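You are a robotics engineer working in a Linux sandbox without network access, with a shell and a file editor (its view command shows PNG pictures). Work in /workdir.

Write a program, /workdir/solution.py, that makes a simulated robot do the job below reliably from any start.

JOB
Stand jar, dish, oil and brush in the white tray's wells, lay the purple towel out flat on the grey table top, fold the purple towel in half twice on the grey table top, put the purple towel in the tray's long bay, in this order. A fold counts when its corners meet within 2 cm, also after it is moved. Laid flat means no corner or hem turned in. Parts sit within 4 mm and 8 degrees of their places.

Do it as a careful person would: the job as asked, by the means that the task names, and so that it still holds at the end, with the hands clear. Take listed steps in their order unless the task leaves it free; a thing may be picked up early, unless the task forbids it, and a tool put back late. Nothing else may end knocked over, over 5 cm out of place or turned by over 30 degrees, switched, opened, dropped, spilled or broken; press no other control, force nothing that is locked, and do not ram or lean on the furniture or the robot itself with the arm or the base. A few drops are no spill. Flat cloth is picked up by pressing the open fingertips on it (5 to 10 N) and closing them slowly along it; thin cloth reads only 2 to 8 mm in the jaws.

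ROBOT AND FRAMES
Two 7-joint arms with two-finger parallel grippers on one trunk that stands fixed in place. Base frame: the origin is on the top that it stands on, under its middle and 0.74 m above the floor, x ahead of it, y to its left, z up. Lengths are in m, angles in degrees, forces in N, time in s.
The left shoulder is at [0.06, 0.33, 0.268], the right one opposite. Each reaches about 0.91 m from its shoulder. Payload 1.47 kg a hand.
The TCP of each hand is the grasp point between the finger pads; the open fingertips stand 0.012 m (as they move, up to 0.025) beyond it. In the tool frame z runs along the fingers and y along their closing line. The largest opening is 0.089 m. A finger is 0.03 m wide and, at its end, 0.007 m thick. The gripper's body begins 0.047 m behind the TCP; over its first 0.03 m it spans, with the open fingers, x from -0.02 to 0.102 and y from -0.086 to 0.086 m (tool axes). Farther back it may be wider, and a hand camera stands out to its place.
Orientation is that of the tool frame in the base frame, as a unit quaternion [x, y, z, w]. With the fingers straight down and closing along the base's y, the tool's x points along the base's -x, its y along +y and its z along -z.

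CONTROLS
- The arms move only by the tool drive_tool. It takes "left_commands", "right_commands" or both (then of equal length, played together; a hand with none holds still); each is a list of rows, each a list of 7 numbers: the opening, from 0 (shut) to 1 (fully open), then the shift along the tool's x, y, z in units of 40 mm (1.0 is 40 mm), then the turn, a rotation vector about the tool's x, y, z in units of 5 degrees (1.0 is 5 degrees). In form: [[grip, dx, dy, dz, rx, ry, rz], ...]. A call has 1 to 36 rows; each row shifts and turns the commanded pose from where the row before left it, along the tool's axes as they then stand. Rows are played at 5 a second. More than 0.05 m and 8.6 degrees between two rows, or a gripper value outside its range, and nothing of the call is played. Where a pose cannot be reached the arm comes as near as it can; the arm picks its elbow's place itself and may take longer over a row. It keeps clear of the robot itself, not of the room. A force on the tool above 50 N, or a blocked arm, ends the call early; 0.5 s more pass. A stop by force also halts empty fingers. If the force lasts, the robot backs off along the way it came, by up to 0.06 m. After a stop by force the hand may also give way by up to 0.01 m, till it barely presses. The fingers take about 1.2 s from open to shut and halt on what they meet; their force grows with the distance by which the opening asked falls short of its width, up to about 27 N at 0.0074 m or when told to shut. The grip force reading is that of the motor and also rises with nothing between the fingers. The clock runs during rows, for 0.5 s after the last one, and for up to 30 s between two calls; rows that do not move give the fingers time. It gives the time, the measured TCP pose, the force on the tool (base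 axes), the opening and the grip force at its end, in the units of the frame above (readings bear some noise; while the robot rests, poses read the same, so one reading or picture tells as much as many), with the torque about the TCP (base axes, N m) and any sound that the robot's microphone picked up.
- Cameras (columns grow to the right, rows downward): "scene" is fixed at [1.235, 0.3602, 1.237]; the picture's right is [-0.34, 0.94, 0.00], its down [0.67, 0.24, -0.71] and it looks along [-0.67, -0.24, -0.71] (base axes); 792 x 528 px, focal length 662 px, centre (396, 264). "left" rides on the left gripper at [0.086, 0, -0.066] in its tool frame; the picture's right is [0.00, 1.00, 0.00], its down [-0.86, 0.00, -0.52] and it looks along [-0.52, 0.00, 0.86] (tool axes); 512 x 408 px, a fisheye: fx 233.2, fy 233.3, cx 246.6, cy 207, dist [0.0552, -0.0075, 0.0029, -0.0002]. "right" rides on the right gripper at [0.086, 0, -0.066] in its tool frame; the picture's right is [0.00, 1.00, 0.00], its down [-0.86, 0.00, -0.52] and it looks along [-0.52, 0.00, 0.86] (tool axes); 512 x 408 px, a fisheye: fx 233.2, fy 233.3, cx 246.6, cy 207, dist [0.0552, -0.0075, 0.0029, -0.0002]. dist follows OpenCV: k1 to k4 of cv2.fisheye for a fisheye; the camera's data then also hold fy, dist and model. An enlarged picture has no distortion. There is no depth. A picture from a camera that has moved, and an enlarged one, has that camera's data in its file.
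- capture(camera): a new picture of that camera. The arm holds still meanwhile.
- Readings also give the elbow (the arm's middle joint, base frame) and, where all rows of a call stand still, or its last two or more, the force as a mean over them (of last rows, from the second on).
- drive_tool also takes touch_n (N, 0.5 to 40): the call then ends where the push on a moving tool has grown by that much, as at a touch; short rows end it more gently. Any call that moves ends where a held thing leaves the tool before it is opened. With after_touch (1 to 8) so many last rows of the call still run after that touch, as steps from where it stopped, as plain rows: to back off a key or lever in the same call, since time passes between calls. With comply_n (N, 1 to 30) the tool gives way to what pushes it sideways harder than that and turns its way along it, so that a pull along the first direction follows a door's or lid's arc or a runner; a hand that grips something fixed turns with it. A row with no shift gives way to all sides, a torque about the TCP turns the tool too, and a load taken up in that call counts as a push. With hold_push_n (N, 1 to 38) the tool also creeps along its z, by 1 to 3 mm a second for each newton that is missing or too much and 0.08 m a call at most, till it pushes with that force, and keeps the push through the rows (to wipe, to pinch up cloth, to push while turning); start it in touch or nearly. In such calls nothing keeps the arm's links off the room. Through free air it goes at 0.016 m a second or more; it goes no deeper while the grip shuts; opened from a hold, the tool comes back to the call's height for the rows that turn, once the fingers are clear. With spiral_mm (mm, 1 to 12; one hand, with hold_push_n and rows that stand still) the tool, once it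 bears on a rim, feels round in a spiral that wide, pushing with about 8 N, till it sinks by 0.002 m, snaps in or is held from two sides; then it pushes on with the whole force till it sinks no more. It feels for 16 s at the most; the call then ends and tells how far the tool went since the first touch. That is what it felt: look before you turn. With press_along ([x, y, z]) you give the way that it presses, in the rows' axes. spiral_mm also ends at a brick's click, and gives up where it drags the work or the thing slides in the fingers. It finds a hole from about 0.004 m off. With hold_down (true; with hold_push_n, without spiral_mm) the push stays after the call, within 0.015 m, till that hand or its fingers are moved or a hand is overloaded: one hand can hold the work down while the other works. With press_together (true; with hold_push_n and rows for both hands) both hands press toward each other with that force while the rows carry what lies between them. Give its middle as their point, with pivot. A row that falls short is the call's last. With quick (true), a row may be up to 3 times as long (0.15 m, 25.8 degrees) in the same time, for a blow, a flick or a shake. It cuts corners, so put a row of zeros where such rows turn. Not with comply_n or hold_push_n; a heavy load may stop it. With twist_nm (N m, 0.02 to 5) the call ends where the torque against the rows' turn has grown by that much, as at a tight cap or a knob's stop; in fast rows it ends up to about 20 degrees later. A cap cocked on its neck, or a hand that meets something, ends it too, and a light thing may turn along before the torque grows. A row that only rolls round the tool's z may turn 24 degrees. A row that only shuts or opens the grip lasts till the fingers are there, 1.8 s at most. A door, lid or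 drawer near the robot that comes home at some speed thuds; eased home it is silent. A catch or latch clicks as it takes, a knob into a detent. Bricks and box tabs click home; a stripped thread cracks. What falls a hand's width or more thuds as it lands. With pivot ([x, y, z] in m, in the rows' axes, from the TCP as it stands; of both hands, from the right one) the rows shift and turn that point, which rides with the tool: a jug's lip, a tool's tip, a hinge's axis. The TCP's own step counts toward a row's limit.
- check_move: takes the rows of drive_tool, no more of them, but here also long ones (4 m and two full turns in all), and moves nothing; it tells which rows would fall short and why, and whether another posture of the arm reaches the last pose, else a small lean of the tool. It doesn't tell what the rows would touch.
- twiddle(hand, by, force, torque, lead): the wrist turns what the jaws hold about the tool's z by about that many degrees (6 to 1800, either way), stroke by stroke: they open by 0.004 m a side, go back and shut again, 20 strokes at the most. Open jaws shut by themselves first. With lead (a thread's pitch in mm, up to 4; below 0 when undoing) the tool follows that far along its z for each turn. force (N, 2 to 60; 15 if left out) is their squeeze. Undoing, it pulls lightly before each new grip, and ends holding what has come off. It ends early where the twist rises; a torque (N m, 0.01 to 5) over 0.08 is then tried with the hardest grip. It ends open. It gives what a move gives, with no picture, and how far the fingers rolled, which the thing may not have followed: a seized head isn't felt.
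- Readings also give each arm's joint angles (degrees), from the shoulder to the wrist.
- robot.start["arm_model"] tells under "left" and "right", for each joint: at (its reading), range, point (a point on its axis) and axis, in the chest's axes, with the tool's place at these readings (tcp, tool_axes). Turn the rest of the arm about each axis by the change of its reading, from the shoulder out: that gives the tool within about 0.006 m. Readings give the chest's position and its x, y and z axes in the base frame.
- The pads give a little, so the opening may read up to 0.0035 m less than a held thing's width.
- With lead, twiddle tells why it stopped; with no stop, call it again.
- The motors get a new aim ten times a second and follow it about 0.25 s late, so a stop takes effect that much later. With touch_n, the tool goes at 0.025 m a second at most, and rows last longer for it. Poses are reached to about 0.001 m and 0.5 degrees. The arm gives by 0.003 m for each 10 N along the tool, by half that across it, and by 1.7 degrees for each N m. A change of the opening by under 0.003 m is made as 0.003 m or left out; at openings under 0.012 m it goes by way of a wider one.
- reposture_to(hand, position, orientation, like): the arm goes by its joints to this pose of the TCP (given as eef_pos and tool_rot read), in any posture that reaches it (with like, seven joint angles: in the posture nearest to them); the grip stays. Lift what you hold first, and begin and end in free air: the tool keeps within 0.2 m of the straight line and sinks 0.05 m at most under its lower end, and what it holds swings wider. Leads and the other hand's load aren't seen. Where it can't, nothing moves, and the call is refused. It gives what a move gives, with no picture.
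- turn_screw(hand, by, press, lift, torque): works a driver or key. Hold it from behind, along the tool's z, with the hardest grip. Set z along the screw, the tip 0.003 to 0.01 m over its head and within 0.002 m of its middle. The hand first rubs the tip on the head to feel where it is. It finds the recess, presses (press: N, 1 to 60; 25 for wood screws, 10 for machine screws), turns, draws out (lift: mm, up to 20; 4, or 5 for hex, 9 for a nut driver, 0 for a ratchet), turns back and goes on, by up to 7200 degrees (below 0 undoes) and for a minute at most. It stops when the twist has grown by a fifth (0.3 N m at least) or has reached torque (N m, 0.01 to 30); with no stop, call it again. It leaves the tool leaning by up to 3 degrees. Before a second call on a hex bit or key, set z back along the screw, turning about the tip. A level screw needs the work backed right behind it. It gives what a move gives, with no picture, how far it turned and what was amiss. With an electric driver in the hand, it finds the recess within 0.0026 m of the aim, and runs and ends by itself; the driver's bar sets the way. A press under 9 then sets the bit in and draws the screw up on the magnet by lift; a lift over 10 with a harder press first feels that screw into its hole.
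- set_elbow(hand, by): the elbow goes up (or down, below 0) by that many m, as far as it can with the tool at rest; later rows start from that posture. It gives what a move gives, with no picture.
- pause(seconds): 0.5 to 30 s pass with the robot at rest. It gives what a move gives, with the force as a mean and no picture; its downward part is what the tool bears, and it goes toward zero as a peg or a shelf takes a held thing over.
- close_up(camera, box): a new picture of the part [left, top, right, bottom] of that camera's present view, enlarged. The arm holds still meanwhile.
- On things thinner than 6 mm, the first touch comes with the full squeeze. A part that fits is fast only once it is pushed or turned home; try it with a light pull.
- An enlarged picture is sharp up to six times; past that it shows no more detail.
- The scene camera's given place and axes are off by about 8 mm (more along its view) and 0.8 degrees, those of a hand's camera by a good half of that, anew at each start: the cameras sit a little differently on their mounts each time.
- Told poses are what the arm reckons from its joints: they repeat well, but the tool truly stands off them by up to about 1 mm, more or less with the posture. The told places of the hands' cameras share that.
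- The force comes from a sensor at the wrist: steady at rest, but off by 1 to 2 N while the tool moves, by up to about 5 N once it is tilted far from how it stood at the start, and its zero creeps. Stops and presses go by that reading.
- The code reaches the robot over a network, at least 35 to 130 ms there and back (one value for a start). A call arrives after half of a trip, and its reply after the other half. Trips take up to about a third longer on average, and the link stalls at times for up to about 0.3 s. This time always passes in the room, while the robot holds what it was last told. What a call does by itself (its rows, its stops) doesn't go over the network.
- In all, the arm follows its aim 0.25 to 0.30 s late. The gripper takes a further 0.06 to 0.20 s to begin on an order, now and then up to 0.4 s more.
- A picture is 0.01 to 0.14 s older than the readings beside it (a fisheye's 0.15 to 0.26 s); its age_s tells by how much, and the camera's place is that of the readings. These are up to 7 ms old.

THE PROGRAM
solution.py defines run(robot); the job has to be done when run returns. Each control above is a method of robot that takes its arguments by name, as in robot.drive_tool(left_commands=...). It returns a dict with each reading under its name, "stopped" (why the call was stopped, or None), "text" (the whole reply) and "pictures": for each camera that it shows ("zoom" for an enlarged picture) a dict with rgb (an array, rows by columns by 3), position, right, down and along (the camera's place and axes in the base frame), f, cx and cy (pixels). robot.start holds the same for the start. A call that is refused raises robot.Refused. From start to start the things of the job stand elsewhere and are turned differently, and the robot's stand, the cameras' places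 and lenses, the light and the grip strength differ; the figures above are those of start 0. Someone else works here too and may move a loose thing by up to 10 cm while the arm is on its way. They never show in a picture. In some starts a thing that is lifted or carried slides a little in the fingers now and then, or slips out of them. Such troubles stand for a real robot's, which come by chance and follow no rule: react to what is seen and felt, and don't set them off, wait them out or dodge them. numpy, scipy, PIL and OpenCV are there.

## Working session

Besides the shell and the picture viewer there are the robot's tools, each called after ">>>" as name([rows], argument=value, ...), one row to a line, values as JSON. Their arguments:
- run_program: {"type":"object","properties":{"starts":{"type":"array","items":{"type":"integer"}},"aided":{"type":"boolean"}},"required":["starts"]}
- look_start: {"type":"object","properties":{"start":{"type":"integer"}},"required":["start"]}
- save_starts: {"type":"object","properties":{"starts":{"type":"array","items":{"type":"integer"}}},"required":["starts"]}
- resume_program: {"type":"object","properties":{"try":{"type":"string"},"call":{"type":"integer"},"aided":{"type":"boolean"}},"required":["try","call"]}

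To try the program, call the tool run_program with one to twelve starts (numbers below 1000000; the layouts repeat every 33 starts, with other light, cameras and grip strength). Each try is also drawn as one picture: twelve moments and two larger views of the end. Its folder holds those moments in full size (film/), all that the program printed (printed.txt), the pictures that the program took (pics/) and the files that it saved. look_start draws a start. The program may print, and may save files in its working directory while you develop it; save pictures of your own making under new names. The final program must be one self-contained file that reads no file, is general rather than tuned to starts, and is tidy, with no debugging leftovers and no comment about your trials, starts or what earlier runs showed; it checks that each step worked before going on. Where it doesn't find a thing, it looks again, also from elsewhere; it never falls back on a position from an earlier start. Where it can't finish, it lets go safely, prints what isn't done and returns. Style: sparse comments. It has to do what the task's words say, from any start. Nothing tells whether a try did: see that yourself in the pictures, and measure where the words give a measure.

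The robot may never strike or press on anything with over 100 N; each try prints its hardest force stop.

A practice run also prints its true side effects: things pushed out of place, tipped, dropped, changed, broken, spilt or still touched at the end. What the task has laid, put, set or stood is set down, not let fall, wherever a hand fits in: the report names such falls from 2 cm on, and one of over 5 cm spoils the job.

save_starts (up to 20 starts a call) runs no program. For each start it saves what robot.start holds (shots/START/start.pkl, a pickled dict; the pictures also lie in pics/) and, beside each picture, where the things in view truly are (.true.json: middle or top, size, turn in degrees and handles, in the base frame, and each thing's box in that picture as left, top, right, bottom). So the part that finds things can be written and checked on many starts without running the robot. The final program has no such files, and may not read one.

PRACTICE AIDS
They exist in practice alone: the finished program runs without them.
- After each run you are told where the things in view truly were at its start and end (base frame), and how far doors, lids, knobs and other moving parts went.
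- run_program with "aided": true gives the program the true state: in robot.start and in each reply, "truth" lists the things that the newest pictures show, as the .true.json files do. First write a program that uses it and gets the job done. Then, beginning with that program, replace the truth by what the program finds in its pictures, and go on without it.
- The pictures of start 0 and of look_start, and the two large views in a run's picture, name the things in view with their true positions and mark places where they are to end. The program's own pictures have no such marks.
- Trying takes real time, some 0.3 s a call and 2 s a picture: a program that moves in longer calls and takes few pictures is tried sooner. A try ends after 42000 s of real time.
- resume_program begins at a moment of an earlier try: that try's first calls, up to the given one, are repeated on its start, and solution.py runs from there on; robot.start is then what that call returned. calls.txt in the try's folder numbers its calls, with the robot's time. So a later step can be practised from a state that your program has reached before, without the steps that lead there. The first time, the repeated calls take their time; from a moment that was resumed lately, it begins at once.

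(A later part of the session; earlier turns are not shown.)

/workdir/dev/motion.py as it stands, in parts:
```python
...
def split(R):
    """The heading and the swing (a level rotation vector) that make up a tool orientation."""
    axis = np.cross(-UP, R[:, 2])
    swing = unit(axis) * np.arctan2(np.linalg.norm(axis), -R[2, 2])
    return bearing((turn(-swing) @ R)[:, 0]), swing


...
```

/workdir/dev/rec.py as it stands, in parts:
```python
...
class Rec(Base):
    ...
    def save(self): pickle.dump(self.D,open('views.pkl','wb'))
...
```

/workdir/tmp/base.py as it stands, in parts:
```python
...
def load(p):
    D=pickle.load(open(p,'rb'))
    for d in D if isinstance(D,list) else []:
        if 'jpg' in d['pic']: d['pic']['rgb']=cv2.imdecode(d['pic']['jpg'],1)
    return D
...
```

```bash
cd /workdir && cat dev/tray.py && cat dev/job4.py dev/job5.py
```

```text
# ---------------------------------------------------------------- tray

TRAY_HALF = vec(0.100, 0.175)
TRAY_TOP = 0.018
PLATE_TOP = 0.017
BAY_FLOOR = 0.004
BAY = (vec(-0.095, -0.169), vec(0.095, 0.097))
WELLS = {"jar": (-0.065, 0.133, 0.026), "dish": (-0.009, 0.133, 0.019),
         "oil": (0.036, 0.133, 0.014), "brush": (0.076, 0.133, 0.0115)}


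def on_tray(pose, xy):
    """Tray coordinates (wells towards +y) to the table's; a pose is x, y and a turn."""
    xy = np.asarray(xy, float)
    return pose[:2] + xy[..., :1] * way(pose[2]) + xy[..., 1:2] * perp(way(pose[2]))


def off_tray(pose, xy):
    d = np.asarray(xy, float)[..., :2] - pose[:2]
    return np.stack([d @ way(pose[2]), d @ perp(way(pose[2]))], -1)


def over_tray(pose, points, margin=0.0):
    if pose is None:
        return np.zeros(points.shape[:-1], bool)
    return (np.abs(off_tray(pose, points)) < TRAY_HALF + margin).all(-1)


def tray_edges(wells):
    """Rows of x, y, z, the normal towards the darker side, and 1 on a well's brim."""
    edges = []
    for n in (vec(1, 0), vec(0, 1), vec(-1, 0), vec(0, -1)):
        half = abs(perp(n) @ TRAY_HALF) - 0.02
        edges += [(*(n * TRAY_HALF + perp(n) * s), TRAY_TOP, *n, 0) for s in np.arange(-half, half, 0.005)]
    for x, y, r in (WELLS[name] for name in wells):
        edges += [(*(vec(x, y) + r * way(a)), PLATE_TOP, *-way(a), 1) for a in np.arange(0, 360, 0.18 / r)]
    return np.array(edges)


def spot_tray(view, wells, turned=0, within=180):
    """A rough pose of the tray and how well its outline stands out there."""
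    grid = Grid((0.0, -0.25), (0.75, 0.72), 0.003)
    points = grid.points(TRAY_TOP)
    usable = ndimage.binary_erosion(view.sees(points, 3), iterations=3)
    edges, half, cues = tray_edges(wells), 70, []
    for image, shown in ((view.light(), edges), (-0.4 * view.chance["table"], edges[edges[:, 5] == 0])):
        slope = np.gradient(cv2.GaussianBlur(view.sample(points, image), (0, 0), 1.0))
        cues += [(cv2.GaussianBlur(np.clip(g * usable / 0.06, -1, 1).astype(np.float32), (0, 0), 1.0), shown, k)
                 for k, g in enumerate(slope)]
    best = (-np.inf, None)
    for angle in turned + np.arange(-within, within + 1, 2.0):
        pose, score = vec(0, 0, angle), 0
        for slope, shown, k in cues:
            i, j = np.round(on_tray(pose, shown[:, :2]) / grid.cell).astype(int).T + half
            pattern = np.zeros((2 * half + 1,) * 2, np.float32)
            pattern[i, j] = -on_tray(pose, shown[:, 3:5])[:, k] * (1 + shown[:, 5]) / 2 / len(edges)
            score = score + cv2.filter2D(slope, -1, pattern, borderType=cv2.BORDER_CONSTANT)
        _, top, _, where = cv2.minMaxLoc(score)
        if top > best[0]:
            best = (top, vec(*grid.metres(where), wrap(angle)))
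    return best[1], best[0]


def edges_in_view(view, pose, edges):
    """Those edges that the picture shows against their background, not over their own wall."""
    spots = np.column_stack([on_tray(pose, edges[:, :2]), edges[:, 2]])
    outward = ((spots - view.origin)[:, :2] * (on_tray(pose, edges[:, 3:5]) - pose[:2])).sum(1)
    return edges[((edges[:, 5] > 0) | (outward > -0.01)) & view.sees(spots, 4) & ~view.behind_hand(spots)]


def trace_tray(view, pose, edges, reach):
    """The pixels where the picture shows these edges, looked for along their normals."""
    edges = edges_in_view(view, pose, edges)
    if len(edges) == 0:
        return np.zeros((0, 2)), edges
    spots, normals = on_tray(pose, edges[:, :2]), on_tray(pose, edges[:, 3:5]) - pose[:2]
    steps = np.linspace(-reach, reach, 41)
    line = np.dstack([spots[:, None] + steps[:, None] * normals[:, None], np.repeat(edges[:, 2:3], 41, 1)])
    profile = view.sample(line, view.light())
    drop = -ndimage.gaussian_filter1d(profile, 0.0006 / (steps[1] - steps[0]) + 0.5, axis=1, order=1, mode="nearest")
    rows = np.arange(len(edges))
    k = np.argmax(drop * np.exp(-0.7 * (steps / reach) ** 2), axis=1).clip(1, 39)
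    a, b, c = (drop[rows, k + d] for d in (-1, 0, 1))
    shift = np.clip((a - c) / (2 * np.minimum(a - 2 * b + c, -1e-9)), -1, 1) * (steps[1] - steps[0])
    found = line[rows, k] + np.column_stack([normals * shift[:, None], 0 * shift])
    sharp = b / (steps[1] - steps[0]) > 12
    keep = sharp & (k > 1) & (k < 39) & view.sees(found, 4) & ~view.behind_hand(found)
    return view.project(found[keep]), edges[keep]


def fit_tray(views, pose, wells, calibrate=False):
    """Refines the tray's pose, and if asked the camera's mounting; also gives the share of edges met."""
    edges = tray_edges(wells)
    x = np.concatenate([pose, np.zeros(2), views[0].fix])
    prior = vec(0, 0, 0, 1500, 1500, 120, 120, 120, 150, 150, 100)
    free = len(x) if calibrate else 5

    def misses(part):
        y = np.concatenate([part, x[free:]])
        out = []
        for view, (pixels, e) in zip(views, traced):
            view.mount(y[5:])
            off = ((off_tray(y[:3], view.on_plane(pixels, e[:, 2:3])) - e[:, :2]) * e[:, 3:5]).sum(1)
            out.append((off - y[3:5][e[:, 5].astype(int)]) / 0.0004)
        return np.concatenate(out + [(y * prior)[3:free]])

    for reach in (0.016, 0.009, 0.005, 0.003, 0.002):
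        if calibrate and reach > 0.01:
            alone = [fit_tray([v], spot_tray(v, wells, pose[2], 4)[0], wells)[0] for v in views]
            traced = [trace_tray(v, own, edges, 0.004) for v, own in zip(views, alone)]
        elif not calibrate or reach < 0.006:
            traced = [trace_tray(v, x[:3], edges[edges[:, 5] == 0] if reach > 0.006 else edges, reach) for v in views]
        if sum(len(e) for _, e in traced) < 40:
            return pose, views[0].fix, 0.0
        x[:free] = least_squares(misses, x[:free], loss="cauchy", f_scale=reach / 0.002,
                                 x_scale=np.where(np.arange(free) == 2, 0.3, 0.002)).x
        met = np.sum(np.abs(misses(x[:free])[:3 - free]) < 2.5)
    return vec(x[0], x[1], wrap(x[2])), x[5:], met / (len(edges) * len(views))


def tray_agrees(view, pose, wells):
    """The share of the tray's edges in open view that the picture shows where this pose puts them."""
    edges = edges_in_view(view, pose, tray_edges(wells))
    pixels, found = trace_tray(view, pose, edges, 0.006)
    off = ((off_tray(pose, view.on_plane(pixels, found[:, 2:3])) - found[:, :2]) * found[:, 3:5]).sum(1)
    return (np.sum(np.abs(off) < 0.002) + 3) / (len(edges) + 3)


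class Job(TowelWork):
    def __init__(self, robot):
        super().__init__(robot)
        self.folds = None  # the folds found good since the towel lay flat
        self.turns = 0  # the steps taken towards a flat towel

    def get_bearings(self):
        self.find_tray()
        for hand in HANDS:
            if not self.fix[hand].any():
                self.calibrate(hand)

    def stand_things(self):
        self.move_tray(TRAY_TO_FILL)
        self.fill_wells()

    def fold_towel(self):
        self.move_tray(TRAY_ASIDE)
        self.room.survey(self.tray)
        for _ in range(18):
            shape = self.see_towel({None: 0.004, 0: 0.008}.get(self.folds, 0.014))
            if shape.is_flat(0.016):
                self.folds = 0
                self.fold_once(shape)
            elif self.folds is not None and shape.is_folded(1):
                self.folds = 1
                self.fold_again(shape)
            elif self.folds and shape.is_folded(2) and (shape.is_neat() or self.turns > 20):
                self.folds = 2
                return
            else:
                misfolded, self.folds = self.folds is not None and shape.cover < 0.7, None
                (self.unravel if misfolded else self.flatten)(shape, self.turns)
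                self.turns += 1
            self.hands_off()
        raise Failed("the towel would not lie flat" if self.folds is None else "the towel's corners would not meet")

    def in_bay(self, shape):
        spots = off_tray(self.tray, shape.line)
        return np.all(spots > BAY[0] - 0.004) and np.all(spots < BAY[1] + 0.004)

    def stow_towel(self):
        shape = self.see_towel(0.014)
        middle, _, long_way, _ = shape.frame()
        if off_tray(self.tray, shape.line)[:, 1].max() < -TRAY_HALF[1] or abs(self.tray[2]) > 30:
            ahead = np.clip(bearing(long_way), 82, 98)
            self.move_tray(at(np.clip(middle + long_way * 0.105 + way(ahead) * 0.26, *TRAY_ROOM), ahead - 90))
            shape = self.see_towel(0.014)
        if not self.in_bay(shape):
            self.stow(shape)
            self.hands_off()
            self.find_tray()
        self.check_towel()

    def check_towel(self):
        shape = self.see_towel(0.018)
        if not self.in_bay(shape):
            raise Failed("the towel does not lie within the bay")
        if not shape.is_folded(2):
            raise Failed("the folds have come apart")

    def tidy_up(self):
        self.fill_wells()
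        if self.tray_home is not None:
            self.move_tray(self.tray_home, -np.sign(off_tray(self.tray, self.towel)[0]))
        self.towel = on_tray(self.tray, (0, -0.036))
        self.check_towel()
        self.check_wells()
        if self.empty_wells:
            raise Failed("not in its well: " + ", ".join(self.empty_wells))

    def withdraw(self):
        """Sets down whatever is held and takes the hands out of the way."""
        for hand in HANDS:
            if self.towel is None and self.is_shut(hand) and self.holds([hand]):
                self.go(hand, at(self.pos(hand), 0.026), touch_n=3)
                self.let_go(hand, self.width(hand) + 0.02)
        self.hands_off()
        for hand in sorted(HANDS, key=lambda h: -self.pos(h)[2]):
            self.park(hand)

    def attempt(self, step, tries):
        """Runs a step until it works; gives what stood in its way otherwise."""
        for _ in range(tries):
            try:
                return step()
            except (Failed, self.robot.Refused) as error:
                trouble = str(error)
                if step != self.withdraw:
                    self.attempt(self.withdraw, 2)
        return trouble


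def run(robot):
    job = Job(robot)
    steps = [("finding the tray", job.get_bearings), ("standing the things in the wells", job.stand_things),
             ("laying the towel flat and folding it", job.fold_towel), ("putting the towel in the bay", job.stow_towel),
             ("sliding the tray back and checking it", job.tidy_up), ("taking the hands away", job.withdraw)]
    for k, (_, step) in enumerate(steps):
        trouble = job.attempt(step, 3)
        if trouble:
            print(f"Not done: {', '.join(name for name, _ in steps[k:])} ({trouble}).")
            return
    print("Done.")
```

```bash
cd /workdir && ls runs/078_start2004 runs/078_start2004/pics | tail -30; tail -60 runs/078_start2004/calls.txt | cut -c1-220; cat runs/078_start2004/printed.txt
```

```text
659_left.json
659_left.png
662_left.json
662_left.png
665_left.json
665_left.png
668_zoom.json
668_zoom.png
671_zoom.json
671_zoom.png
675_left.json
675_left.png
678_left.json
678_left.png
681_left.json
681_left.png
684_zoom.json
684_zoom.png
687_zoom.json
687_zoom.png
691_left.json
691_left.png
694_left.json
694_left.png
697_left.json
697_left.png
700_zoom.json
700_zoom.png
704_zoom.json
704_zoom.png
589 1052.9 s drive_tool
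590 1053.7 s drive_tool
591 1053.8 s capture
592 1058.4 s reposture_to
593 1059.4 s drive_tool
594 1061.8 s drive_tool
595 1063.4 s drive_tool
596 1070.2 s drive_tool
597 1072.3 s drive_tool
598 1073.7 s drive_tool
599 1074.8 s drive_tool
600 1077.5 s reposture_to
601 1078.8 s drive_tool
602 1079.6 s drive_tool
603 1079.7 s capture
604 1082.5 s reposture_to
605 1083.3 s drive_tool
606 1083.4 s capture
607 1085.0 s reposture_to
608 1085.8 s drive_tool
609 1085.9 s capture
610 1087.6 s reposture_to
611 1088.4 s drive_tool
612 1088.5 s close_up
613 1089.8 s reposture_to
614 1090.7 s drive_tool
615 1090.7 s close_up
616 1094.0 s reposture_to
617 1096.7 s reposture_to
618 1098.2 s drive_tool
619 1098.3 s capture
620 1101.1 s reposture_to
621 1101.9 s drive_tool
622 1102.0 s capture
623 1103.6 s reposture_to
624 1104.4 s drive_tool
625 1104.5 s capture
626 1106.2 s reposture_to
627 1107.0 s drive_tool
628 1107.1 s close_up
629 1108.5 s reposture_to
630 1109.3 s drive_tool
631 1109.4 s close_up
632 1112.1 s reposture_to
633 1114.0 s reposture_to
634 1114.8 s drive_tool
635 1114.8 s capture
636 1117.8 s reposture_to
637 1118.5 s drive_tool
638 1118.6 s capture
639 1120.2 s reposture_to
640 1121.1 s drive_tool
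641 1121.1 s capture
642 1123.8 s reposture_to
643 1125.3 s drive_tool
644 1125.4 s close_up
645 1127.7 s reposture_to
646 1129.3 s drive_tool
647 1129.4 s close_up
648 1132.2 s reposture_to
Not done: sliding the tray back and checking it, taking the hands away (the towel does not lie within the bay).
```

```bash
cd /workdir && cat dev/motion.py
```

```text
import numpy as np
import cv2
from scipy import ndimage
from scipy.optimize import least_squares
from scipy.spatial.transform import Rotation

HANDS = ("left", "right")
SHOULDER = {"left": np.array([0.06, 0.33]), "right": np.array([0.06, -0.33])}
FULL_OPEN = 0.0887
ELBOW_BACK = -0.115  # a screen stands right behind the table
UP = np.array([0.0, 0.0, 1.0])


class Failed(Exception):
    pass


# ---------------------------------------------------------------- geometry

def vec(*a):
    return np.array(a, float)


def unit(v):
    return np.asarray(v, float) / (np.linalg.norm(v) + 1e-12)


def at(xy, z):
    return vec(xy[0], xy[1], z)


def bearing(v):
    return float(np.degrees(np.arctan2(v[1], v[0])))


def way(deg):
    return vec(np.cos(np.radians(deg)), np.sin(np.radians(deg)))


def wrap(deg):
    return (deg + 180.0) % 360.0 - 180.0


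def perp(v):
    return vec(-v[1], v[0])


def turn(rotvec):
    return Rotation.from_rotvec(rotvec).as_matrix()


def tool(heading, lean=0.0, toward=0.0):
    """Fingers down with the camera side at `heading`, then the tips swung by `lean` to `toward`."""
    c, s = way(heading)
    upright = np.array([[c, s, 0], [s, -c, 0], [0, 0, -1.0]])
    return turn(np.radians(lean) * at(-perp(way(toward)), 0)) @ upright


def split(R):
    """The heading and the swing (a level rotation vector) that make up a tool orientation."""
    axis = np.cross(-UP, R[:, 2])
    swing = unit(axis) * np.arctan2(np.linalg.norm(axis), -R[2, 2])
    return bearing((turn(-swing) @ R)[:, 0]), swing


def tip_reach(width):
    """How far the fingertips stand beyond the TCP at this opening."""
    return float(np.interp(width, [0, 0.013, 0.026, 0.04, 0.062, 0.075, 0.089],
                           [0.0245, 0.0251, 0.025, 0.0241, 0.0205, 0.017, 0.0123]))


# ---------------------------------------------------------------- arms

def plain_posture(hand, p, R):
    """The joint angles that reach a pose with the elbow upright, and how many degrees they have to spare."""
    z = R[:, 2]
    head = p - 0.247 * z - at(SHOULDER[hand], 0.268)
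    upper, fore = 0.2977, 0.3512
    crank = unit(at(head, 0) - z * (at(head, 0) @ z))
    for _ in range(6):
        wrist = head - 0.076 * crank
        out = at(unit(wrist[:2]), 0)
        reach = np.linalg.norm(wrist)
        span = np.clip(reach, 0.06, 0.648)
        rise = np.arctan2(wrist @ out, wrist[2]) - np.arccos((upper ** 2 + span ** 2 - fore ** 2) / (2 * upper * span))
        j2 = np.degrees(rise) - 10.2
        j4 = 202.9 - np.degrees(np.arccos((upper ** 2 + fore ** 2 - span ** 2) / (2 * upper * fore)))
        c, s = way(180 - j2 - j4)
        forearm, under = s * out - c * UP, -c * out - s * UP
        change = unit(forearm - z * (forearm @ z)) - crank
        crank = unit(crank + 0.75 * change)
    side = 1 if hand == "right" else -1
    j5 = side * np.degrees(np.arctan2(z @ np.cross(UP, out), z @ under))
    j6 = np.degrees(np.arccos(np.clip(forearm @ z, -1, 1)))
    j7 = side * np.degrees(np.arctan2(np.cross(crank, R[:, 0]) @ z, crank @ R[:, 0]))
    rearmost = SHOULDER[hand][0] + min(upper * np.sin(rise) * out[0], head[0] - 0.08)
    spare = min(177 - j4, j6 - 12, 150 - j6, 110 - abs(j5), 170 - abs(j7),
                (0.635 - reach) * 400, (rearmost - ELBOW_BACK) * 400, 40 - 1000 * np.linalg.norm(change))
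    return [float(x) for x in (side * bearing(out), j2, 0, j4, j5, j6, j7)], spare


def in_reach(hand, p, R):
    return plain_posture(hand, p, R)[1] > 0


def other_hand(hand):
    return HANDS[hand == "left"]


def nearer_hand(xy):
    return "left" if xy[1] > 0.05 else "right"


def radial(hand, xy):
    return bearing(np.asarray(xy)[:2] - SHOULDER[hand])


def handy(hand, xy, z):
    """The nearest place to this one that the upright tool reaches with ease."""
    d = np.asarray(xy)[:2] - SHOULDER[hand]
    return at(SHOULDER[hand] + unit(d) * np.clip(np.linalg.norm(d), 0.29, 0.70 - 0.28 * max(z - 0.05, 0)), z)


def between(hand, a, b):
    """Poses on the line from a to b, and their whole turn; it takes the way round that the last joint allows."""
    (p0, R0), (p1, R1) = a, b
    (h0, s0), (h1, s1) = split(R0), split(R1)
    az0, az1 = radial(hand, p0), radial(hand, p1)
    sweep = wrap(h1 - h0) if abs(wrap(h1 - h0)) < 20 else wrap(az1 - az0) + wrap(h1 - az1) - wrap(h0 - az0)
    angle = abs(sweep) + np.degrees(np.linalg.norm(s1 - s0))
    return (lambda t: (p0 + t * (p1 - p0), turn(s0 + t * (s1 - s0)) @ tool(h0 + t * sweep))), angle


def arc(hand, a, b, bulge=0.0):
    """Poses from a to b that go round the shoulder rather than past it."""
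    line = between(hand, a, b)[0]
    r0, r1 = (np.linalg.norm(p[:2] - SHOULDER[hand]) for p, _ in (a, b))
    az0, az1 = radial(hand, a[0]), radial(hand, b[0])
    poses = []
    for t in np.linspace(0, 1, 13)[1:]:
        p, R = line(t)
        r = r0 + t * (r1 - r0) + bulge * np.sin(np.pi * t ** 0.7)
        poses.append((at(SHOULDER[hand] + r * way(az0 + t * wrap(az1 - az0)), p[2]), R))
    return poses


def best_arc(hand, a, b, inward=0.0):
    """The innermost arc that suits the arm, and the degrees that it has to spare."""
    arcs = [arc(hand, a, b, bulge) for bulge in sorted({-inward, 0, 0.05, 0.1, 0.16})]
    spares = [min(6, *(plain_posture(hand, p + UP * 0.08, R)[1] for p, R in poses)) for poses in arcs]
    return arcs[int(np.argmax(spares))], max(spares)


class Arms:
    def __init__(self, robot):
        self.robot = robot
        self.state = dict(robot.start)
        self.opening = {h: min(robot.start[h + "_grip_width"], FULL_OPEN) for h in HANDS}

    def call(self, name, **args):
        reply = getattr(self.robot, name)(**args)
        self.state.update({k: v for k, v in reply.items() if k != "pictures"})
        return reply

    def pos(self, hand):
        return np.array(self.state[hand + "_eef_pos"], float)

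    def rot(self, hand):
        return Rotation.from_quat(self.state[hand + "_tool_rot"]).as_matrix()

    def width(self, hand):
        return self.state[hand + "_grip_width"]

    def is_shut(self, hand):
        return self.opening[hand] < 0.016

    def rows(self, paths, speed, spin=7.5):
        """paths: hand -> waypoints (position, orientation[, opening]), the same number for each hand."""
        pose = {h: (self.pos(h), self.rot(h)) for h in paths}
        opening = dict(self.opening)
        rows = {h: [] for h in paths}
        for k in range(len(next(iter(paths.values())))):
            legs, n = {}, 1
            for h in paths:
                p, R = paths[h][k][:2]
                legs[h], angle = between(h, pose[h], (np.asarray(p, float), R))
                n = max(n, int(np.ceil(np.linalg.norm(p - pose[h][0]) / (speed / 5) - 0.05)),
                        int(np.ceil(angle / spin)))
            for h in paths:
                first = opening[h]
                opening[h] = paths[h][k][2] if len(paths[h][k]) > 2 else first
                for i in range(1, n + 1):
                    (p0, R0), (p, R) = pose[h], legs[h](i / n)
                    grip = np.clip((first + (opening[h] - first) * i / n) / FULL_OPEN, 0, 1)
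                    spun = Rotation.from_matrix(R0.T @ R).as_rotvec(degrees=True)
                    rows[h].append([float(x) for x in (grip, *(R0.T @ (p - p0) / 0.04), *(spun / 5))])
                    pose[h] = (p, R)
        return rows

    def play(self, rows, **options):
        """Plays the rows; returns why they were stopped, or None."""
        n = len(next(iter(rows.values())))
        for i in range(0, n, 36):
            reply = self.call("drive_tool", **{h + "_commands": r[i:i + 36] for h, r in rows.items()}, **options)
            for h, r in rows.items():
                self.opening[h] = r[i:i + 36][-1][0] * FULL_OPEN
            if reply["stopped"]:
                return reply["stopped"]
        return None

    def follow(self, paths, speed=0.22, **options):
        return self.play(self.rows(paths, speed), **options)

    def go(self, hand, p, R=None, opening=None, speed=0.22, **options):
        point = (p, self.rot(hand) if R is None else R) + (() if opening is None else (opening,))
        return self.follow({hand: [point]}, speed, **options)

    def fingers(self, openings, steps=1, rest=0, **options):
        rows = {}
        for h, w in openings.items():
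            ramp = list(np.linspace(self.opening[h], w, steps + 1)[1:]) + [w] * rest
            rows[h] = [[float(np.clip(x / FULL_OPEN, 0, 1))] + [0.0] * 6 for x in ramp]
        return self.play(rows, **options)

    def reposture(self, hand, p, R):
        """Goes to a pose in free air by the joints, into the plain elbow-up posture; False if that is refused."""
        quat = Rotation.from_matrix(R).as_quat()
        try:
            self.call("reposture_to", hand=hand, position=[float(x) for x in p],
                      orientation=[float(x) for x in quat], like=plain_posture(hand, p, R)[0])
        except self.robot.Refused:
            return False
        return True

    def settle(self, hand, p, R):
        """Goes to a pose in free air, if need be by way of poses with a straight wrist."""
        if self.reposture(hand, p, R):
            return
        here = self.pos(hand)
        easy = [handy(hand, q, max(q[2], 0.25)) for q in (here, (here + p) / 2, p)]
        for pose in [(q, tool(radial(hand, q))) for q in easy] + [(p, R)]:
            if not self.reposture(hand, *pose):
                self.follow({hand: best_arc(hand, (self.pos(hand), self.rot(hand)), pose)[0]})

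    def travel(self, hand, p, R, opening=None, clear=0.2):
        """Rises above what stands on the table, crosses over and comes down to a pose."""
        here = self.pos(hand)
        if here[2] < clear - 0.02:
            self.go(hand, at(here, clear), speed=0.18)
        over = at(p, max(p[2], clear))
        self.settle(hand, over, R)
        if over[2] > p[2] or (opening is not None and abs(opening - self.opening[hand]) > 0.003):
            self.go(hand, p, R, opening)
        self.confirm(hand, p, R)

    def confirm(self, hand, p, R, within=0.006):
        off = Rotation.from_matrix(self.rot(hand).T @ R).magnitude()
        if np.linalg.norm(self.pos(hand) - p) > within or off > np.radians(4):
            raise Failed(f"the {hand} hand did not reach its place")
```

```bash
cd /workdir && ls runs/078_start2004/pics | grep png | tail -28 | tr '\n' ' '; sed -n 540,605p runs/078_start2004/calls.txt | tr '\n' ';'; python3 - <<'E'
from PIL import Image
import glob,json
fs=sorted(glob.glob('/workdir/runs/078_start2004/pics/*_left.png'))
fs=[f for f in fs if int(f.split('/')[-1][:3])>=590][:8]
W=Image.new('RGB',(512*4,408*2))
for k,f in enumerate(fs):
    W.paste(Image.open(f),(512*(k%4),408*(k//4)))
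    j=json.load(open(f[:-3]+'json')); print(f[-12:],j['position'],j['right'])
W.save('/workdir/tmp/a2004.png')
E
```

```text
575_left.png 589_left.png 593_right.png 596_right.png 599_zoom.png 602_zoom.png 619_left.png 622_left.png 625_left.png 628_zoom.png 631_zoom.png 634_left.png 646_left.png 659_left.png 662_left.png 665_left.png 668_zoom.png 671_zoom.png 675_left.png 678_left.png 681_left.png 684_zoom.png 687_zoom.png 691_left.png 694_left.png 697_left.png 700_zoom.png 704_zoom.png 540 984.6 s reposture_to;541 986.2 s drive_tool;542 986.3 s capture;543 987.9 s reposture_to;544 988.7 s drive_tool;545 988.8 s close_up;546 990.1 s reposture_to;547 991.0 s drive_tool;548 991.0 s close_up;549 994.0 s reposture_to;550 997.5 s reposture_to;551 998.9 s drive_tool;552 1001.6 s drive_tool;553 1002.4 s drive_tool;554 1005.9 s drive_tool;555 1006.9 s drive_tool;556 1013.1 s drive_tool;557 1014.1 s drive_tool;558 1015.1 s drive_tool;559 1016.9 s drive_tool;560 1017.7 s drive_tool;561 1019.0 s reposture_to;562 1020.4 s drive_tool;563 1021.2 s drive_tool;564 1021.3 s capture;565 1023.9 s reposture_to;566 1024.7 s drive_tool;567 1024.7 s capture;568 1026.2 s reposture_to;569 1027.0 s drive_tool;570 1027.1 s capture;571 1028.8 s reposture_to;572 1029.6 s drive_tool;573 1029.7 s close_up;574 1031.4 s reposture_to;575 1032.2 s drive_tool;576 1032.3 s close_up;577 1033.8 s reposture_to;578 1034.6 s drive_tool;579 1034.6 s capture;580 1038.8 s reposture_to;581 1039.9 s drive_tool;582 1042.3 s drive_tool;583 1043.7 s drive_tool;584 1045.6 s drive_tool;585 1047.0 s drive_tool;586 1048.4 s drive_tool;587 1049.4 s drive_tool;588 1051.5 s reposture_to;589 1052.9 s drive_tool;590 1053.7 s drive_tool;591 1053.8 s capture;592 1058.4 s reposture_to;593 1059.4 s drive_tool;594 1061.8 s drive_tool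;595 1063.4 s drive_tool;596 1070.2 s drive_tool;597 1072.3 s drive_tool;598 1073.7 s drive_tool;599 1074.8 s drive_tool;600 1077.5 s reposture_to;601 1078.8 s drive_tool;602 1079.6 s drive_tool;603 1079.7 s capture;604 1082.5 s reposture_to;605 1083.3 s drive_tool;619_left.png [0.4405, 0.2761, 0.3652] [0.0421, -0.9991, -0.0015]
622_left.png [0.4426, 0.3058, 0.3651] [-0.002, -1.0, -0.0012]
625_left.png [0.4422, 0.1665, 0.3653] [-0.0004, -1.0, 0.0008]
634_left.png [0.441, 0.2767, 0.3659] [0.0447, -0.999, 0.0022]
646_left.png [0.515, 0.3589, 0.3651] [0.4524, -0.8918, -0.0039]
659_left.png [0.515, 0.3602, 0.3654] [0.4516, -0.8922, 0.0049]
662_left.png [0.5093, 0.2827, 0.3657] [-0.0016, -1.0, -0.003]
665_left.png [0.5093, 0.4223, 0.3654] [-0.0016, -1.0, -0.003]
```

View /workdir/tmp/a2004.png

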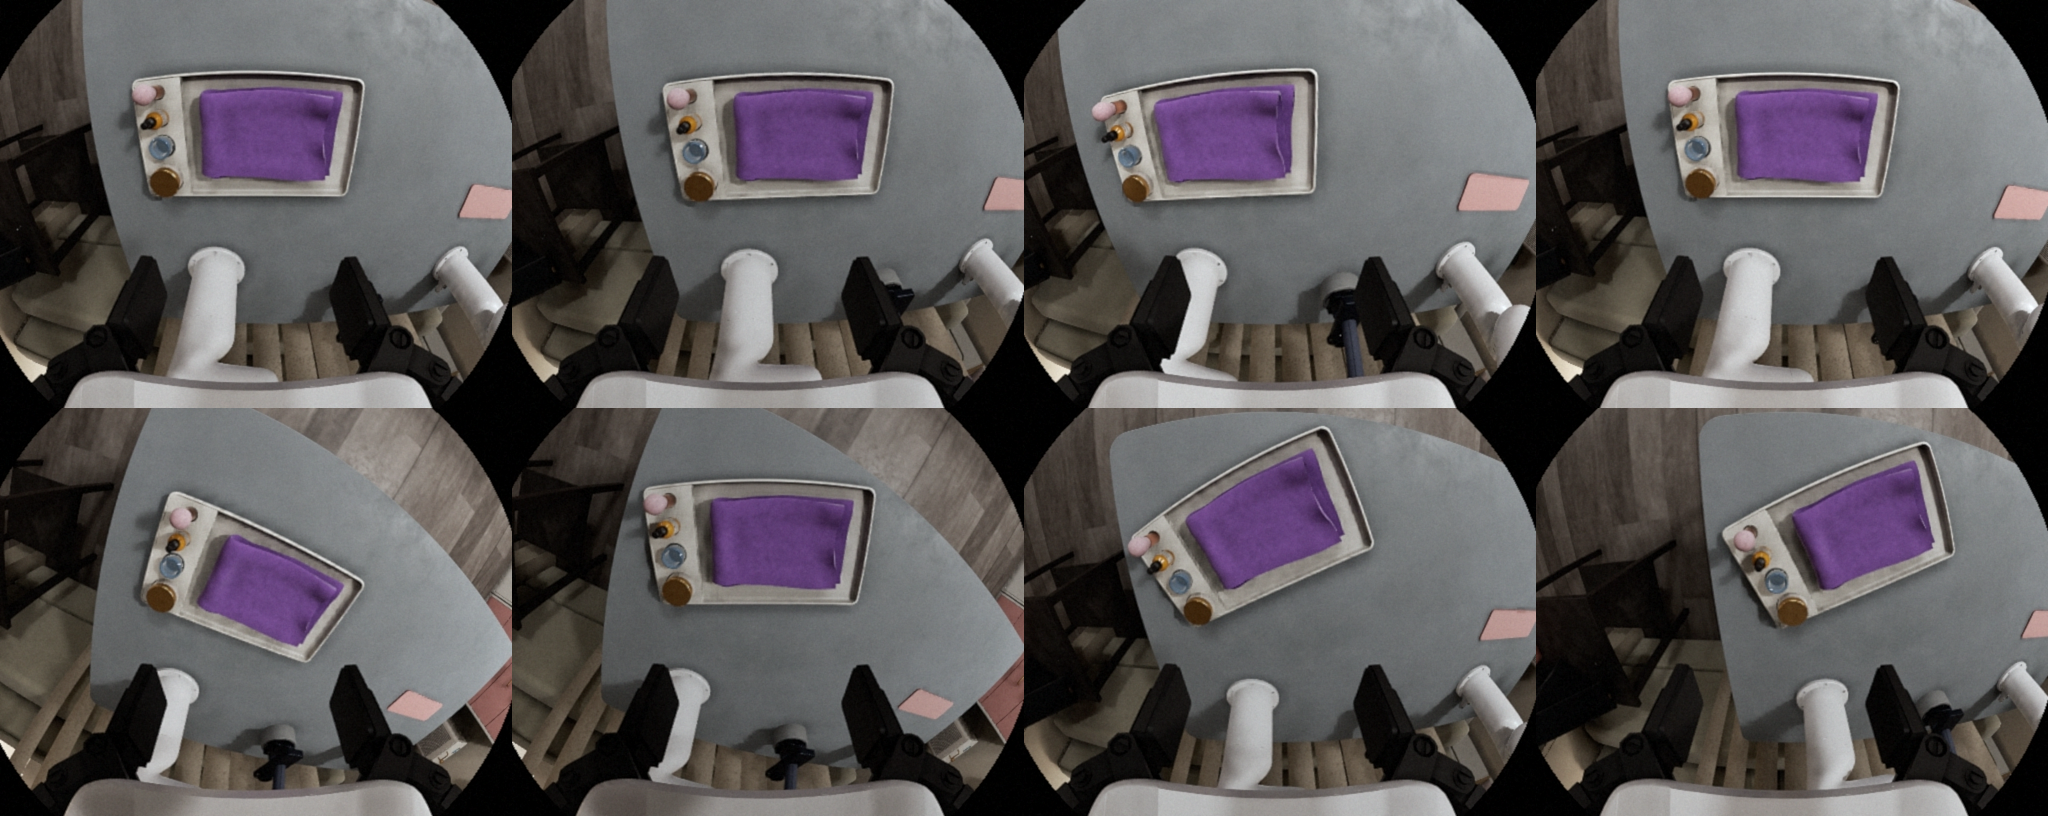

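```bash
cd /workdir && cut -c1-200 dev/colours.py && cat dev/cam.py && cat dev/things.py
```

```text
# ---------------------------------------------------------------- colours

# Shades of each material against the table's grey: log red/green, log blue/green, log brightness, their spreads.
SHADES = {
    "table": [(0, 0, 0.02, .016, .014, .13), (0.01, 0, -0.5, .025, .02, .35)],
    "white": [(0.12, -0.06, 0.1, .05, .02, .2), (0.05, -0.03, 0.3, .03, .02, .13)],
    "board": [(0.26, -0.05, 0.05, .06, .018, .25), (0.20, -0.03, 0.24, .03, .014, .1)],
    "towel": [(0.32, 0.42, -0.6, .09, .13, .5), (0.37, 0.51, -0.13, .04, .06, .16)],
    "black": [(0.18, -0.05, -1.7, .1, .11, .27), (0.05, -0.03, -1.45, .045, .04, .33)],
    "gold": [(0.34, -0.55, -0.75, .035, .06, .22), (0.34, -0.43, -0.4, .11, .07, .22)],
    "glare": [(0.11, -0.26, 0.35, .03, .08, .13)],
    "blue": [(-0.12, 0.15, -0.2, .05, .03, .18), (-0.01, 0.11, -0.13, .06, .028, .16)],
    "amber": [(0.49, -0.85, -0.6, .09, .17, .23), (0.33, -1.06, -0.22, .05, .1, .13), (0.25, -0.8, -0.05, .045, .15, .14)],
    "copper": [(0.47, -0.24, -0.64, .04, .033, .19), (0.53, -0.2, -0.42, .12, .03, .19), (0.33, -0.15, -0.37, .06, .035, .3)],
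    "bristle": [(0.21, 0.02, -0.05, .04, .022, .25), (0.14, 0.01, 0.3, .03, .017, .12)],
}


def tints(rgb):
    r, g, b = np.moveaxis(np.log(np.asarray(rgb, np.float32) + 12), -1, 0)
    return np.stack([r - g, b - g, (r + g + b) / 3], -1)


def table_grey(view, tray):
    points = Grid(TABLE[0], TABLE[1], 0.006).points(0)
    bare = view.sees(points, 3) & ~view.behind_hand(points)
    bare &= ~over_tray(tray, points, 0.01)
    tint = tints(view.sample(points))[bare]
    tint = tint[(np.abs(tint[:, :2]) < 0.17).all(1) & (tint[:, 2] > 3.8)]
    return np.median(tint, axis=0) if len(tint) > 30 else vec(0, 0, 4.9)


def classify(view, tray):
    """Gives the view, for each material, a map of the chance that a pixel shows it."""
    tint = (tints(cv2.GaussianBlur(view.rgb, (0, 0), 0.8)) - table_grey(view, tray)).astype(np.float32)
    like = {}
    for name, shades in SHADES.items():
        like[name] = sum((1 + (((tint - s[:3]) / s[3:]) ** 2).sum(-1) / 8) ** -5.5 / s[3:].prod()
                         for s in np.array(shades, np.float32)) / len(shades)
    total = sum(like.values())
    view.purple = np.minimum(tint[..., 0] / 0.36, tint[..., 1] / 0.48)
    view.chance = {name: (x / total).astype(np.float32) for name, x in like.items()}
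    spots = view.on_plane(np.dstack(np.indices(total.shape)[::-1]), TRAY_TOP)
    view.chance["china"] = np.where(over_tray(tray, spots), 0.5 * view.chance["white"], view.chance["white"])
    return view


# ---------------------------------------------------------------- cameras

CAMERA = vec(0.086, 0.0, -0.066)


class View:
    """A picture with its camera; `fix` (turn, shift in the camera's axes) corrects the told mounting."""

    def __init__(self, pic, fix=np.zeros(6), hand=None):
        self.hand = hand
        self.cache = {}
        self.rgb = np.asarray(pic["rgb"])
        self.f = vec(pic["f"], pic.get("fy", pic["f"]))
        self.centre = vec(pic["cx"], pic["cy"]) - 0.5
        self.dist = np.asarray(pic["dist"], float) if pic.get("model") == "fisheye" else None
        u, _, vt = np.linalg.svd(np.array([pic["right"], pic["down"], pic["along"]], float).T)
        self.told = (u @ vt, np.array(pic["position"], float))
        self.mount(fix)

    def mount(self, fix):
        self.fix = np.array(fix)
        self.axes = self.told[0] @ turn(fix[:3])
        self.origin = self.told[1] + self.told[0] @ fix[3:]

    def _bend(self, t):
        return t * (1 + sum(k * t ** (2 * i + 2) for i, k in enumerate(self.dist)))

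    def project(self, points):
        c = (np.asarray(points, float) - self.origin) @ self.axes
        if self.dist is None:
            flat = c[..., :2] / np.maximum(c[..., 2:], 1e-4)
        else:
            r = np.linalg.norm(c[..., :2], axis=-1, keepdims=True) + 1e-12
            flat = c[..., :2] / r * self._bend(np.minimum(np.arctan2(r, c[..., 2:]), 1.6))
        return flat * self.f + self.centre

    def rays(self, pixels):
        flat = (np.asarray(pixels, float) - self.centre) / self.f
        if self.dist is None:
            c = np.concatenate([flat, np.ones_like(flat[..., :1])], -1)
        else:
            r = np.linalg.norm(flat, axis=-1, keepdims=True) + 1e-12
            table = np.linspace(0, 1.6, 400)
            t = np.interp(r, self._bend(table), table)
            c = np.concatenate([flat / r * np.sin(t), np.cos(t)], -1)
        return c / np.linalg.norm(c, axis=-1, keepdims=True) @ self.axes.T

    def on_plane(self, pixels, z):
        d = self.rays(pixels)
        return self.origin + d * (z - self.origin[2]) / np.minimum(d[..., 2:], -1e-3)

    def sees(self, points, margin=0):
        uv = self.project(points)
        h, w = self.rgb.shape[:2]
        ok = (uv > margin).all(-1) & (uv[..., 0] < w - 1 - margin) & (uv[..., 1] < h - 1 - margin)
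        return ok if self.dist is None else ok & (np.linalg.norm(uv - self.centre, axis=-1) < 255 - margin)

    def behind_hand(self, points):
        """Whether the camera's own gripper may stand in the line of sight."""
        if self.hand is None:
            return np.zeros(np.shape(points)[:-1], bool)
        R, width = self.hand
        d = (np.asarray(points) - self.origin) @ R
        x, y = (CAMERA[k] + d[..., k] / np.maximum(d[..., 2], 1e-4) * (tip_reach(width) - CAMERA[2]) for k in (0, 1))
        return (x < -0.07) | ((x < 0.023) & (np.abs(y) > width / 2 - 0.006))

    def light(self):
        if "light" not in self.cache:
            self.cache["light"] = np.log(self.rgb.astype(np.float32).mean(2) + 30)
        return self.cache["light"]

    def sample(self, points, image=None):
        uv = self.project(points).astype(np.float32)
        return cv2.remap(self.rgb if image is None else image, uv[..., 0], uv[..., 1], cv2.INTER_LINEAR)


class Grid:
    """A level raster over the table: rows run along x, columns along y."""

    def __init__(self, low, high, cell):
        self.low, self.cell = vec(*low[:2]), cell
        self.shape = tuple(np.ceil((vec(*high[:2]) - self.low) / cell).astype(int))

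    def points(self, z):
        i, j = np.indices(self.shape)
        return np.dstack([self.low[0] + i * self.cell, self.low[1] + j * self.cell, np.full(self.shape, z)])

    def metres(self, cols_rows):
        return self.low + np.asarray(cols_rows, float)[..., ::-1] * self.cell

    def cells(self, xy):
        return ((np.asarray(xy)[..., :2] - self.low) / self.cell)[..., ::-1]


# ---------------------------------------------------------------- the small things

TABLE = (vec(-0.16, -0.64), vec(0.615, 0.54))
BOARD_TOP = 0.006

# Outlines from the foot up: height, radius and the materials that may show on the way to that point.
OUTLINES = {
    "jar": [(0, 0, None), (0, .025, None), (.026, .025, "china"), (.038, .025, "gold"), (.038, 0, "gold glare sheen")],
    "dish": [(0, 0, None), (0, .018, "blue"), (.030, .018, "blue bristle"), (.030, .012, "blue bristle"),
             (.030, 0, "blue")],
    "oil": [(0, 0, None), (0, .0125, "amber gold"), (.015, .013, "amber gold"), (.035, .013, "amber gold label"),
            (.043, .013, "amber gold"), (.048, .0077, "amber gold"), (.060, .0077, "black"), (.061, .005, "black"),
            (.076, .005, "black"), (.076, 0, "black")],
    "brush": [(0, 0, None), (0, .0105, "copper"), (.040, .0105, "copper"), (.063, .0145, "bristle"),
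              (.072, .011, "bristle"), (.076, 0, "bristle")],
}
PART_WHITE = {"label": 0.6, "sheen": 0.4}
GRIP_BANDS = {"jar": (0.006, 0.036, 0.05), "dish": (0.005, 0.029, 0.036),
              "oil": (0.006, 0.042, 0.026), "brush": (0.004, 0.038, 0.021)}
SEAT_GRIP = {"jar": 0.04, "dish": 0.0405, "oil": 0.045, "brush": 0.0355}
HOVER = 0.09
SURELY = 0.15
SEE_THROUGH = ("dish",)  # the pictures do not tell its ends apart
MARKS = {"jar": ("gold", 0.035, 0.02), "dish": ("blue", 0.015, 0.015),
         "oil": ("amber", 0.023, 0.012), "brush": ("copper", 0.02, 0.01)}


class Thing:
    """A thing that is round about its axis; a pose is its foot and the direction to its top."""

    def __init__(self, name):
        self.name, self.foot, self.axis, self.views = name, None, UP, []
        self.staged, self.fell, self.doubted, self.hidden_below = False, False, None, -1.0
        self.tried = []  # the grips taken on it so far
        outline = OUTLINES[name]
        self.rings = np.array([o[:2] for o in outline])
        self.height, self.radius = self.rings.max(0)
        self.squat = self.height < 0.05
        self.upright_bonus = SURELY  # a squat thing looks much the same lying, so what is known of it counts too
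        skin, self.paints = [], []
        for (h0, r0, _), (h1, r1, paint) in zip(outline, outline[1:]):
            length, pitch = np.hypot(h1 - h0, r1 - r0), self.radius / 6 + 0.001
            n = int(length / pitch) + 1
            for t in (np.arange(n) + 0.5) / n:
                r, m = r0 + t * (r1 - r0), int(2 * np.pi * (r0 + t * (r1 - r0)) / pitch) + 2
                for c, s in way((np.arange(m) + 0.38 * len(skin)) * 360 / m).T:
                    normal = vec(c * (h1 - h0), s * (h1 - h0), r0 - r1) / length
                    skin.append((r * c, r * s, h0 + t * (h1 - h0), *normal, r / m * length / n))
                    self.paints.append(paint)
        self.skin, self.paints = np.array(skin), np.array(self.paints, object)

    @property
    def middle(self):
        return self.foot + self.axis * self.height / 2

    @property
    def stands(self):
        return self.axis[2] > 0.8

    @staticmethod
    def frames(axes):
        a = np.cross(axes, vec(0.7, 0.1, 0.71))
        a /= np.linalg.norm(a, axis=-1, keepdims=True)
        return np.stack([a, np.cross(axes, a), axes], -2)

    def points(self):
        return self.foot + self.skin[:, :3] @ self.frames(self.axis)

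    def distance(self, points):
        d = points - self.foot
        h = d @ self.axis
        off = np.sqrt(np.maximum((d * d).sum(-1) - h * h, 0)) - np.interp(h, *self.rings[1:np.argmax(self.rings[:, 0]) + 1].T)
        beyond = np.maximum(-h, h - self.height)
        return np.where((off > 0) & (beyond > 0), np.hypot(off, beyond), np.maximum(off, beyond))

    def shown(self, view):
        """The share of the thing that is in a picture's open view."""
        return np.mean(view.sees(self.points(), 1) & ~view.behind_hand(self.points()))

    def lowest(self, feet, axes):
        rise = axes[..., 2:]
        return feet[..., 2] + (self.rings[:, 0] * rise - self.rings[:, 1] * np.sqrt(1.000001 - rise ** 2)).min(-1)

    def match(self, views, feet, axes, thin=1):
        """For each pose, from -1 to 1, how well the pictures show the thing's colours where they ought to be."""
        frames = self.frames(axes)
        hit, whole = np.zeros(len(feet)), 0.0
        for paint in sorted(set(self.paints) - {None}):
            skin = self.skin[self.paints == paint][::thin]
            points, normals = feet[:, None] + skin[:, :3] @ frames, skin[:, 3:6] @ frames
            for view in views:
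                if paint not in view.cache:
                    shown = sum(view.chance["white"] * PART_WHITE[m] if m in PART_WHITE else view.chance[m]
                                for m in paint.split())
                    view.cache[paint] = cv2.GaussianBlur(2 * shown - 1, (0, 0), 1.0)
                to_eye = view.origin - feet - axes * self.height / 2
                to_eye /= np.linalg.norm(to_eye, axis=1, keepdims=True)
                area = np.maximum(np.einsum("nkd,nd->nk", normals, to_eye), 0) * skin[:, 6]
                open_view = view.sees(points, 1) & ~view.behind_hand(points) & (points[..., 2] > self.hidden_below)
                hit += (area * open_view * view.sample(points, view.cache[paint])).sum(1)
                whole += skin[:, 6].sum() * 0.28
        return hit / whole

    def refine(self, views, foot, axis, floor=(0.0, TRAY_TOP), reach=0.005, rounds=9, upright=False):
        """The best pose near this one that rests between two heights, and its match."""
        random = np.random.default_rng(0)
        mean = np.concatenate([foot + axis * self.height / 2, axis])
        spread = vec(reach, reach, reach / 2, *[0 if upright else reach * 25] * 3)
        for k in range(rounds):
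            x = mean + spread * random.standard_normal((60, 6)) * (np.arange(60) > 0)[:, None]
            x[:, 3:] /= np.linalg.norm(x[:, 3:], axis=1, keepdims=True)
            low = self.lowest(x[:, :3] - x[:, 3:] * self.height / 2, x[:, 3:])
            x[:, 2] += np.clip(low, *floor) - low
            fit = self.match(views, x[:, :3] - x[:, 3:] * self.height / 2, x[:, 3:], 2 if k < rounds - 3 else 1)
            best = x[np.argsort(-fit)[:8]]
            mean, spread = best.mean(0), 0.45 * spread + 0.55 * best.std(0)
        axis = unit(mean[3:])
        if axis[2] > 0.85 and not upright:
            level = self.refine(views, mean[:3] - UP * self.height / 2, UP, floor, 0.002, 5, True)
            if level[2] > fit.max() - 0.025 or not self.squat:
                return level
        return mean[:3] - axis * self.height / 2, axis, float(fit.max())

    def sits(self, views, tray):
        """Whether the pictures show the thing upright and down in its well."""
        seat = at(on_tray(tray, WELLS[self.name][:2]), BAY_FLOOR)
        self.hidden_below = PLATE_TOP
        foot, _, fit = self.refine(views, seat, UP, (BAY_FLOOR, TRAY_TOP), 0.004, upright=True)
        self.foot, self.axis, self.views, self.hidden_below = seat, UP, [], -1.0
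        return fit > -0.1 and np.linalg.norm((foot - seat) * (1, 1, 0.5)) < 0.005

    def search(self, views, others):
        """The best pose on the table outside the other things, and its match."""
        material, mark, size = MARKS[self.name]
        grid = Grid(TABLE[0], TABLE[1], 0.003)
        ways = [UP] + [at(way(a), 0) for a in range(0, 360, 15)]
        found = []
        for axes, z in ((np.array(ways[:1]), mark + 0.003), (np.array(ways[1:]), self.radius)):
            points = grid.points(z)
            seen = [v.sees(points, 1) & ~v.behind_hand(points) for v in views]
            votes = sum(v.sample(points, v.chance[material]) * s for v, s in zip(views, seen)) / (sum(seen) + 0.5)
            votes = cv2.GaussianBlur(votes, (0, 0), 0.6 * size / grid.cell)
            peaks = np.argwhere((votes == ndimage.maximum_filter(votes, 9)) & (votes > max(0.08, 0.35 * votes.max())))
            shifts = np.array([(x, y, 0) for x in (-0.006, 0, 0.006) for y in (-0.006, 0, 0.006)])
            tried = []
            for i, j in sorted(peaks, key=lambda p: -votes[p[0], p[1]])[:5]:
                turned = np.repeat(axes, len(shifts), 0)
                feet = points[i, j] + np.tile(shifts, (len(axes), 1)) - turned * mark
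                fit = self.match(views, feet, turned, 3)
                tried.append((fit.max(), feet[fit.argmax()], turned[fit.argmax()]))
            for _, foot, axis in sorted(tried, key=lambda t: -t[0])[:2]:
                foot, axis, fit = self.refine(views, foot, axis)
                if all(other.distance(foot + axis * mark) > 0.004 for other in others):
                    found.append((foot, axis, fit - self.upright_bonus * (self.squat and axis[2] < 0.8)))
        foot, axis, fit = max(found, key=lambda f: f[2], default=(np.zeros(3), UP, -1.0))
        if self.name in SEE_THROUGH and axis @ self.axis < -0.7:
            return foot + axis * self.height, -axis, fit
        return foot, axis, fit
```

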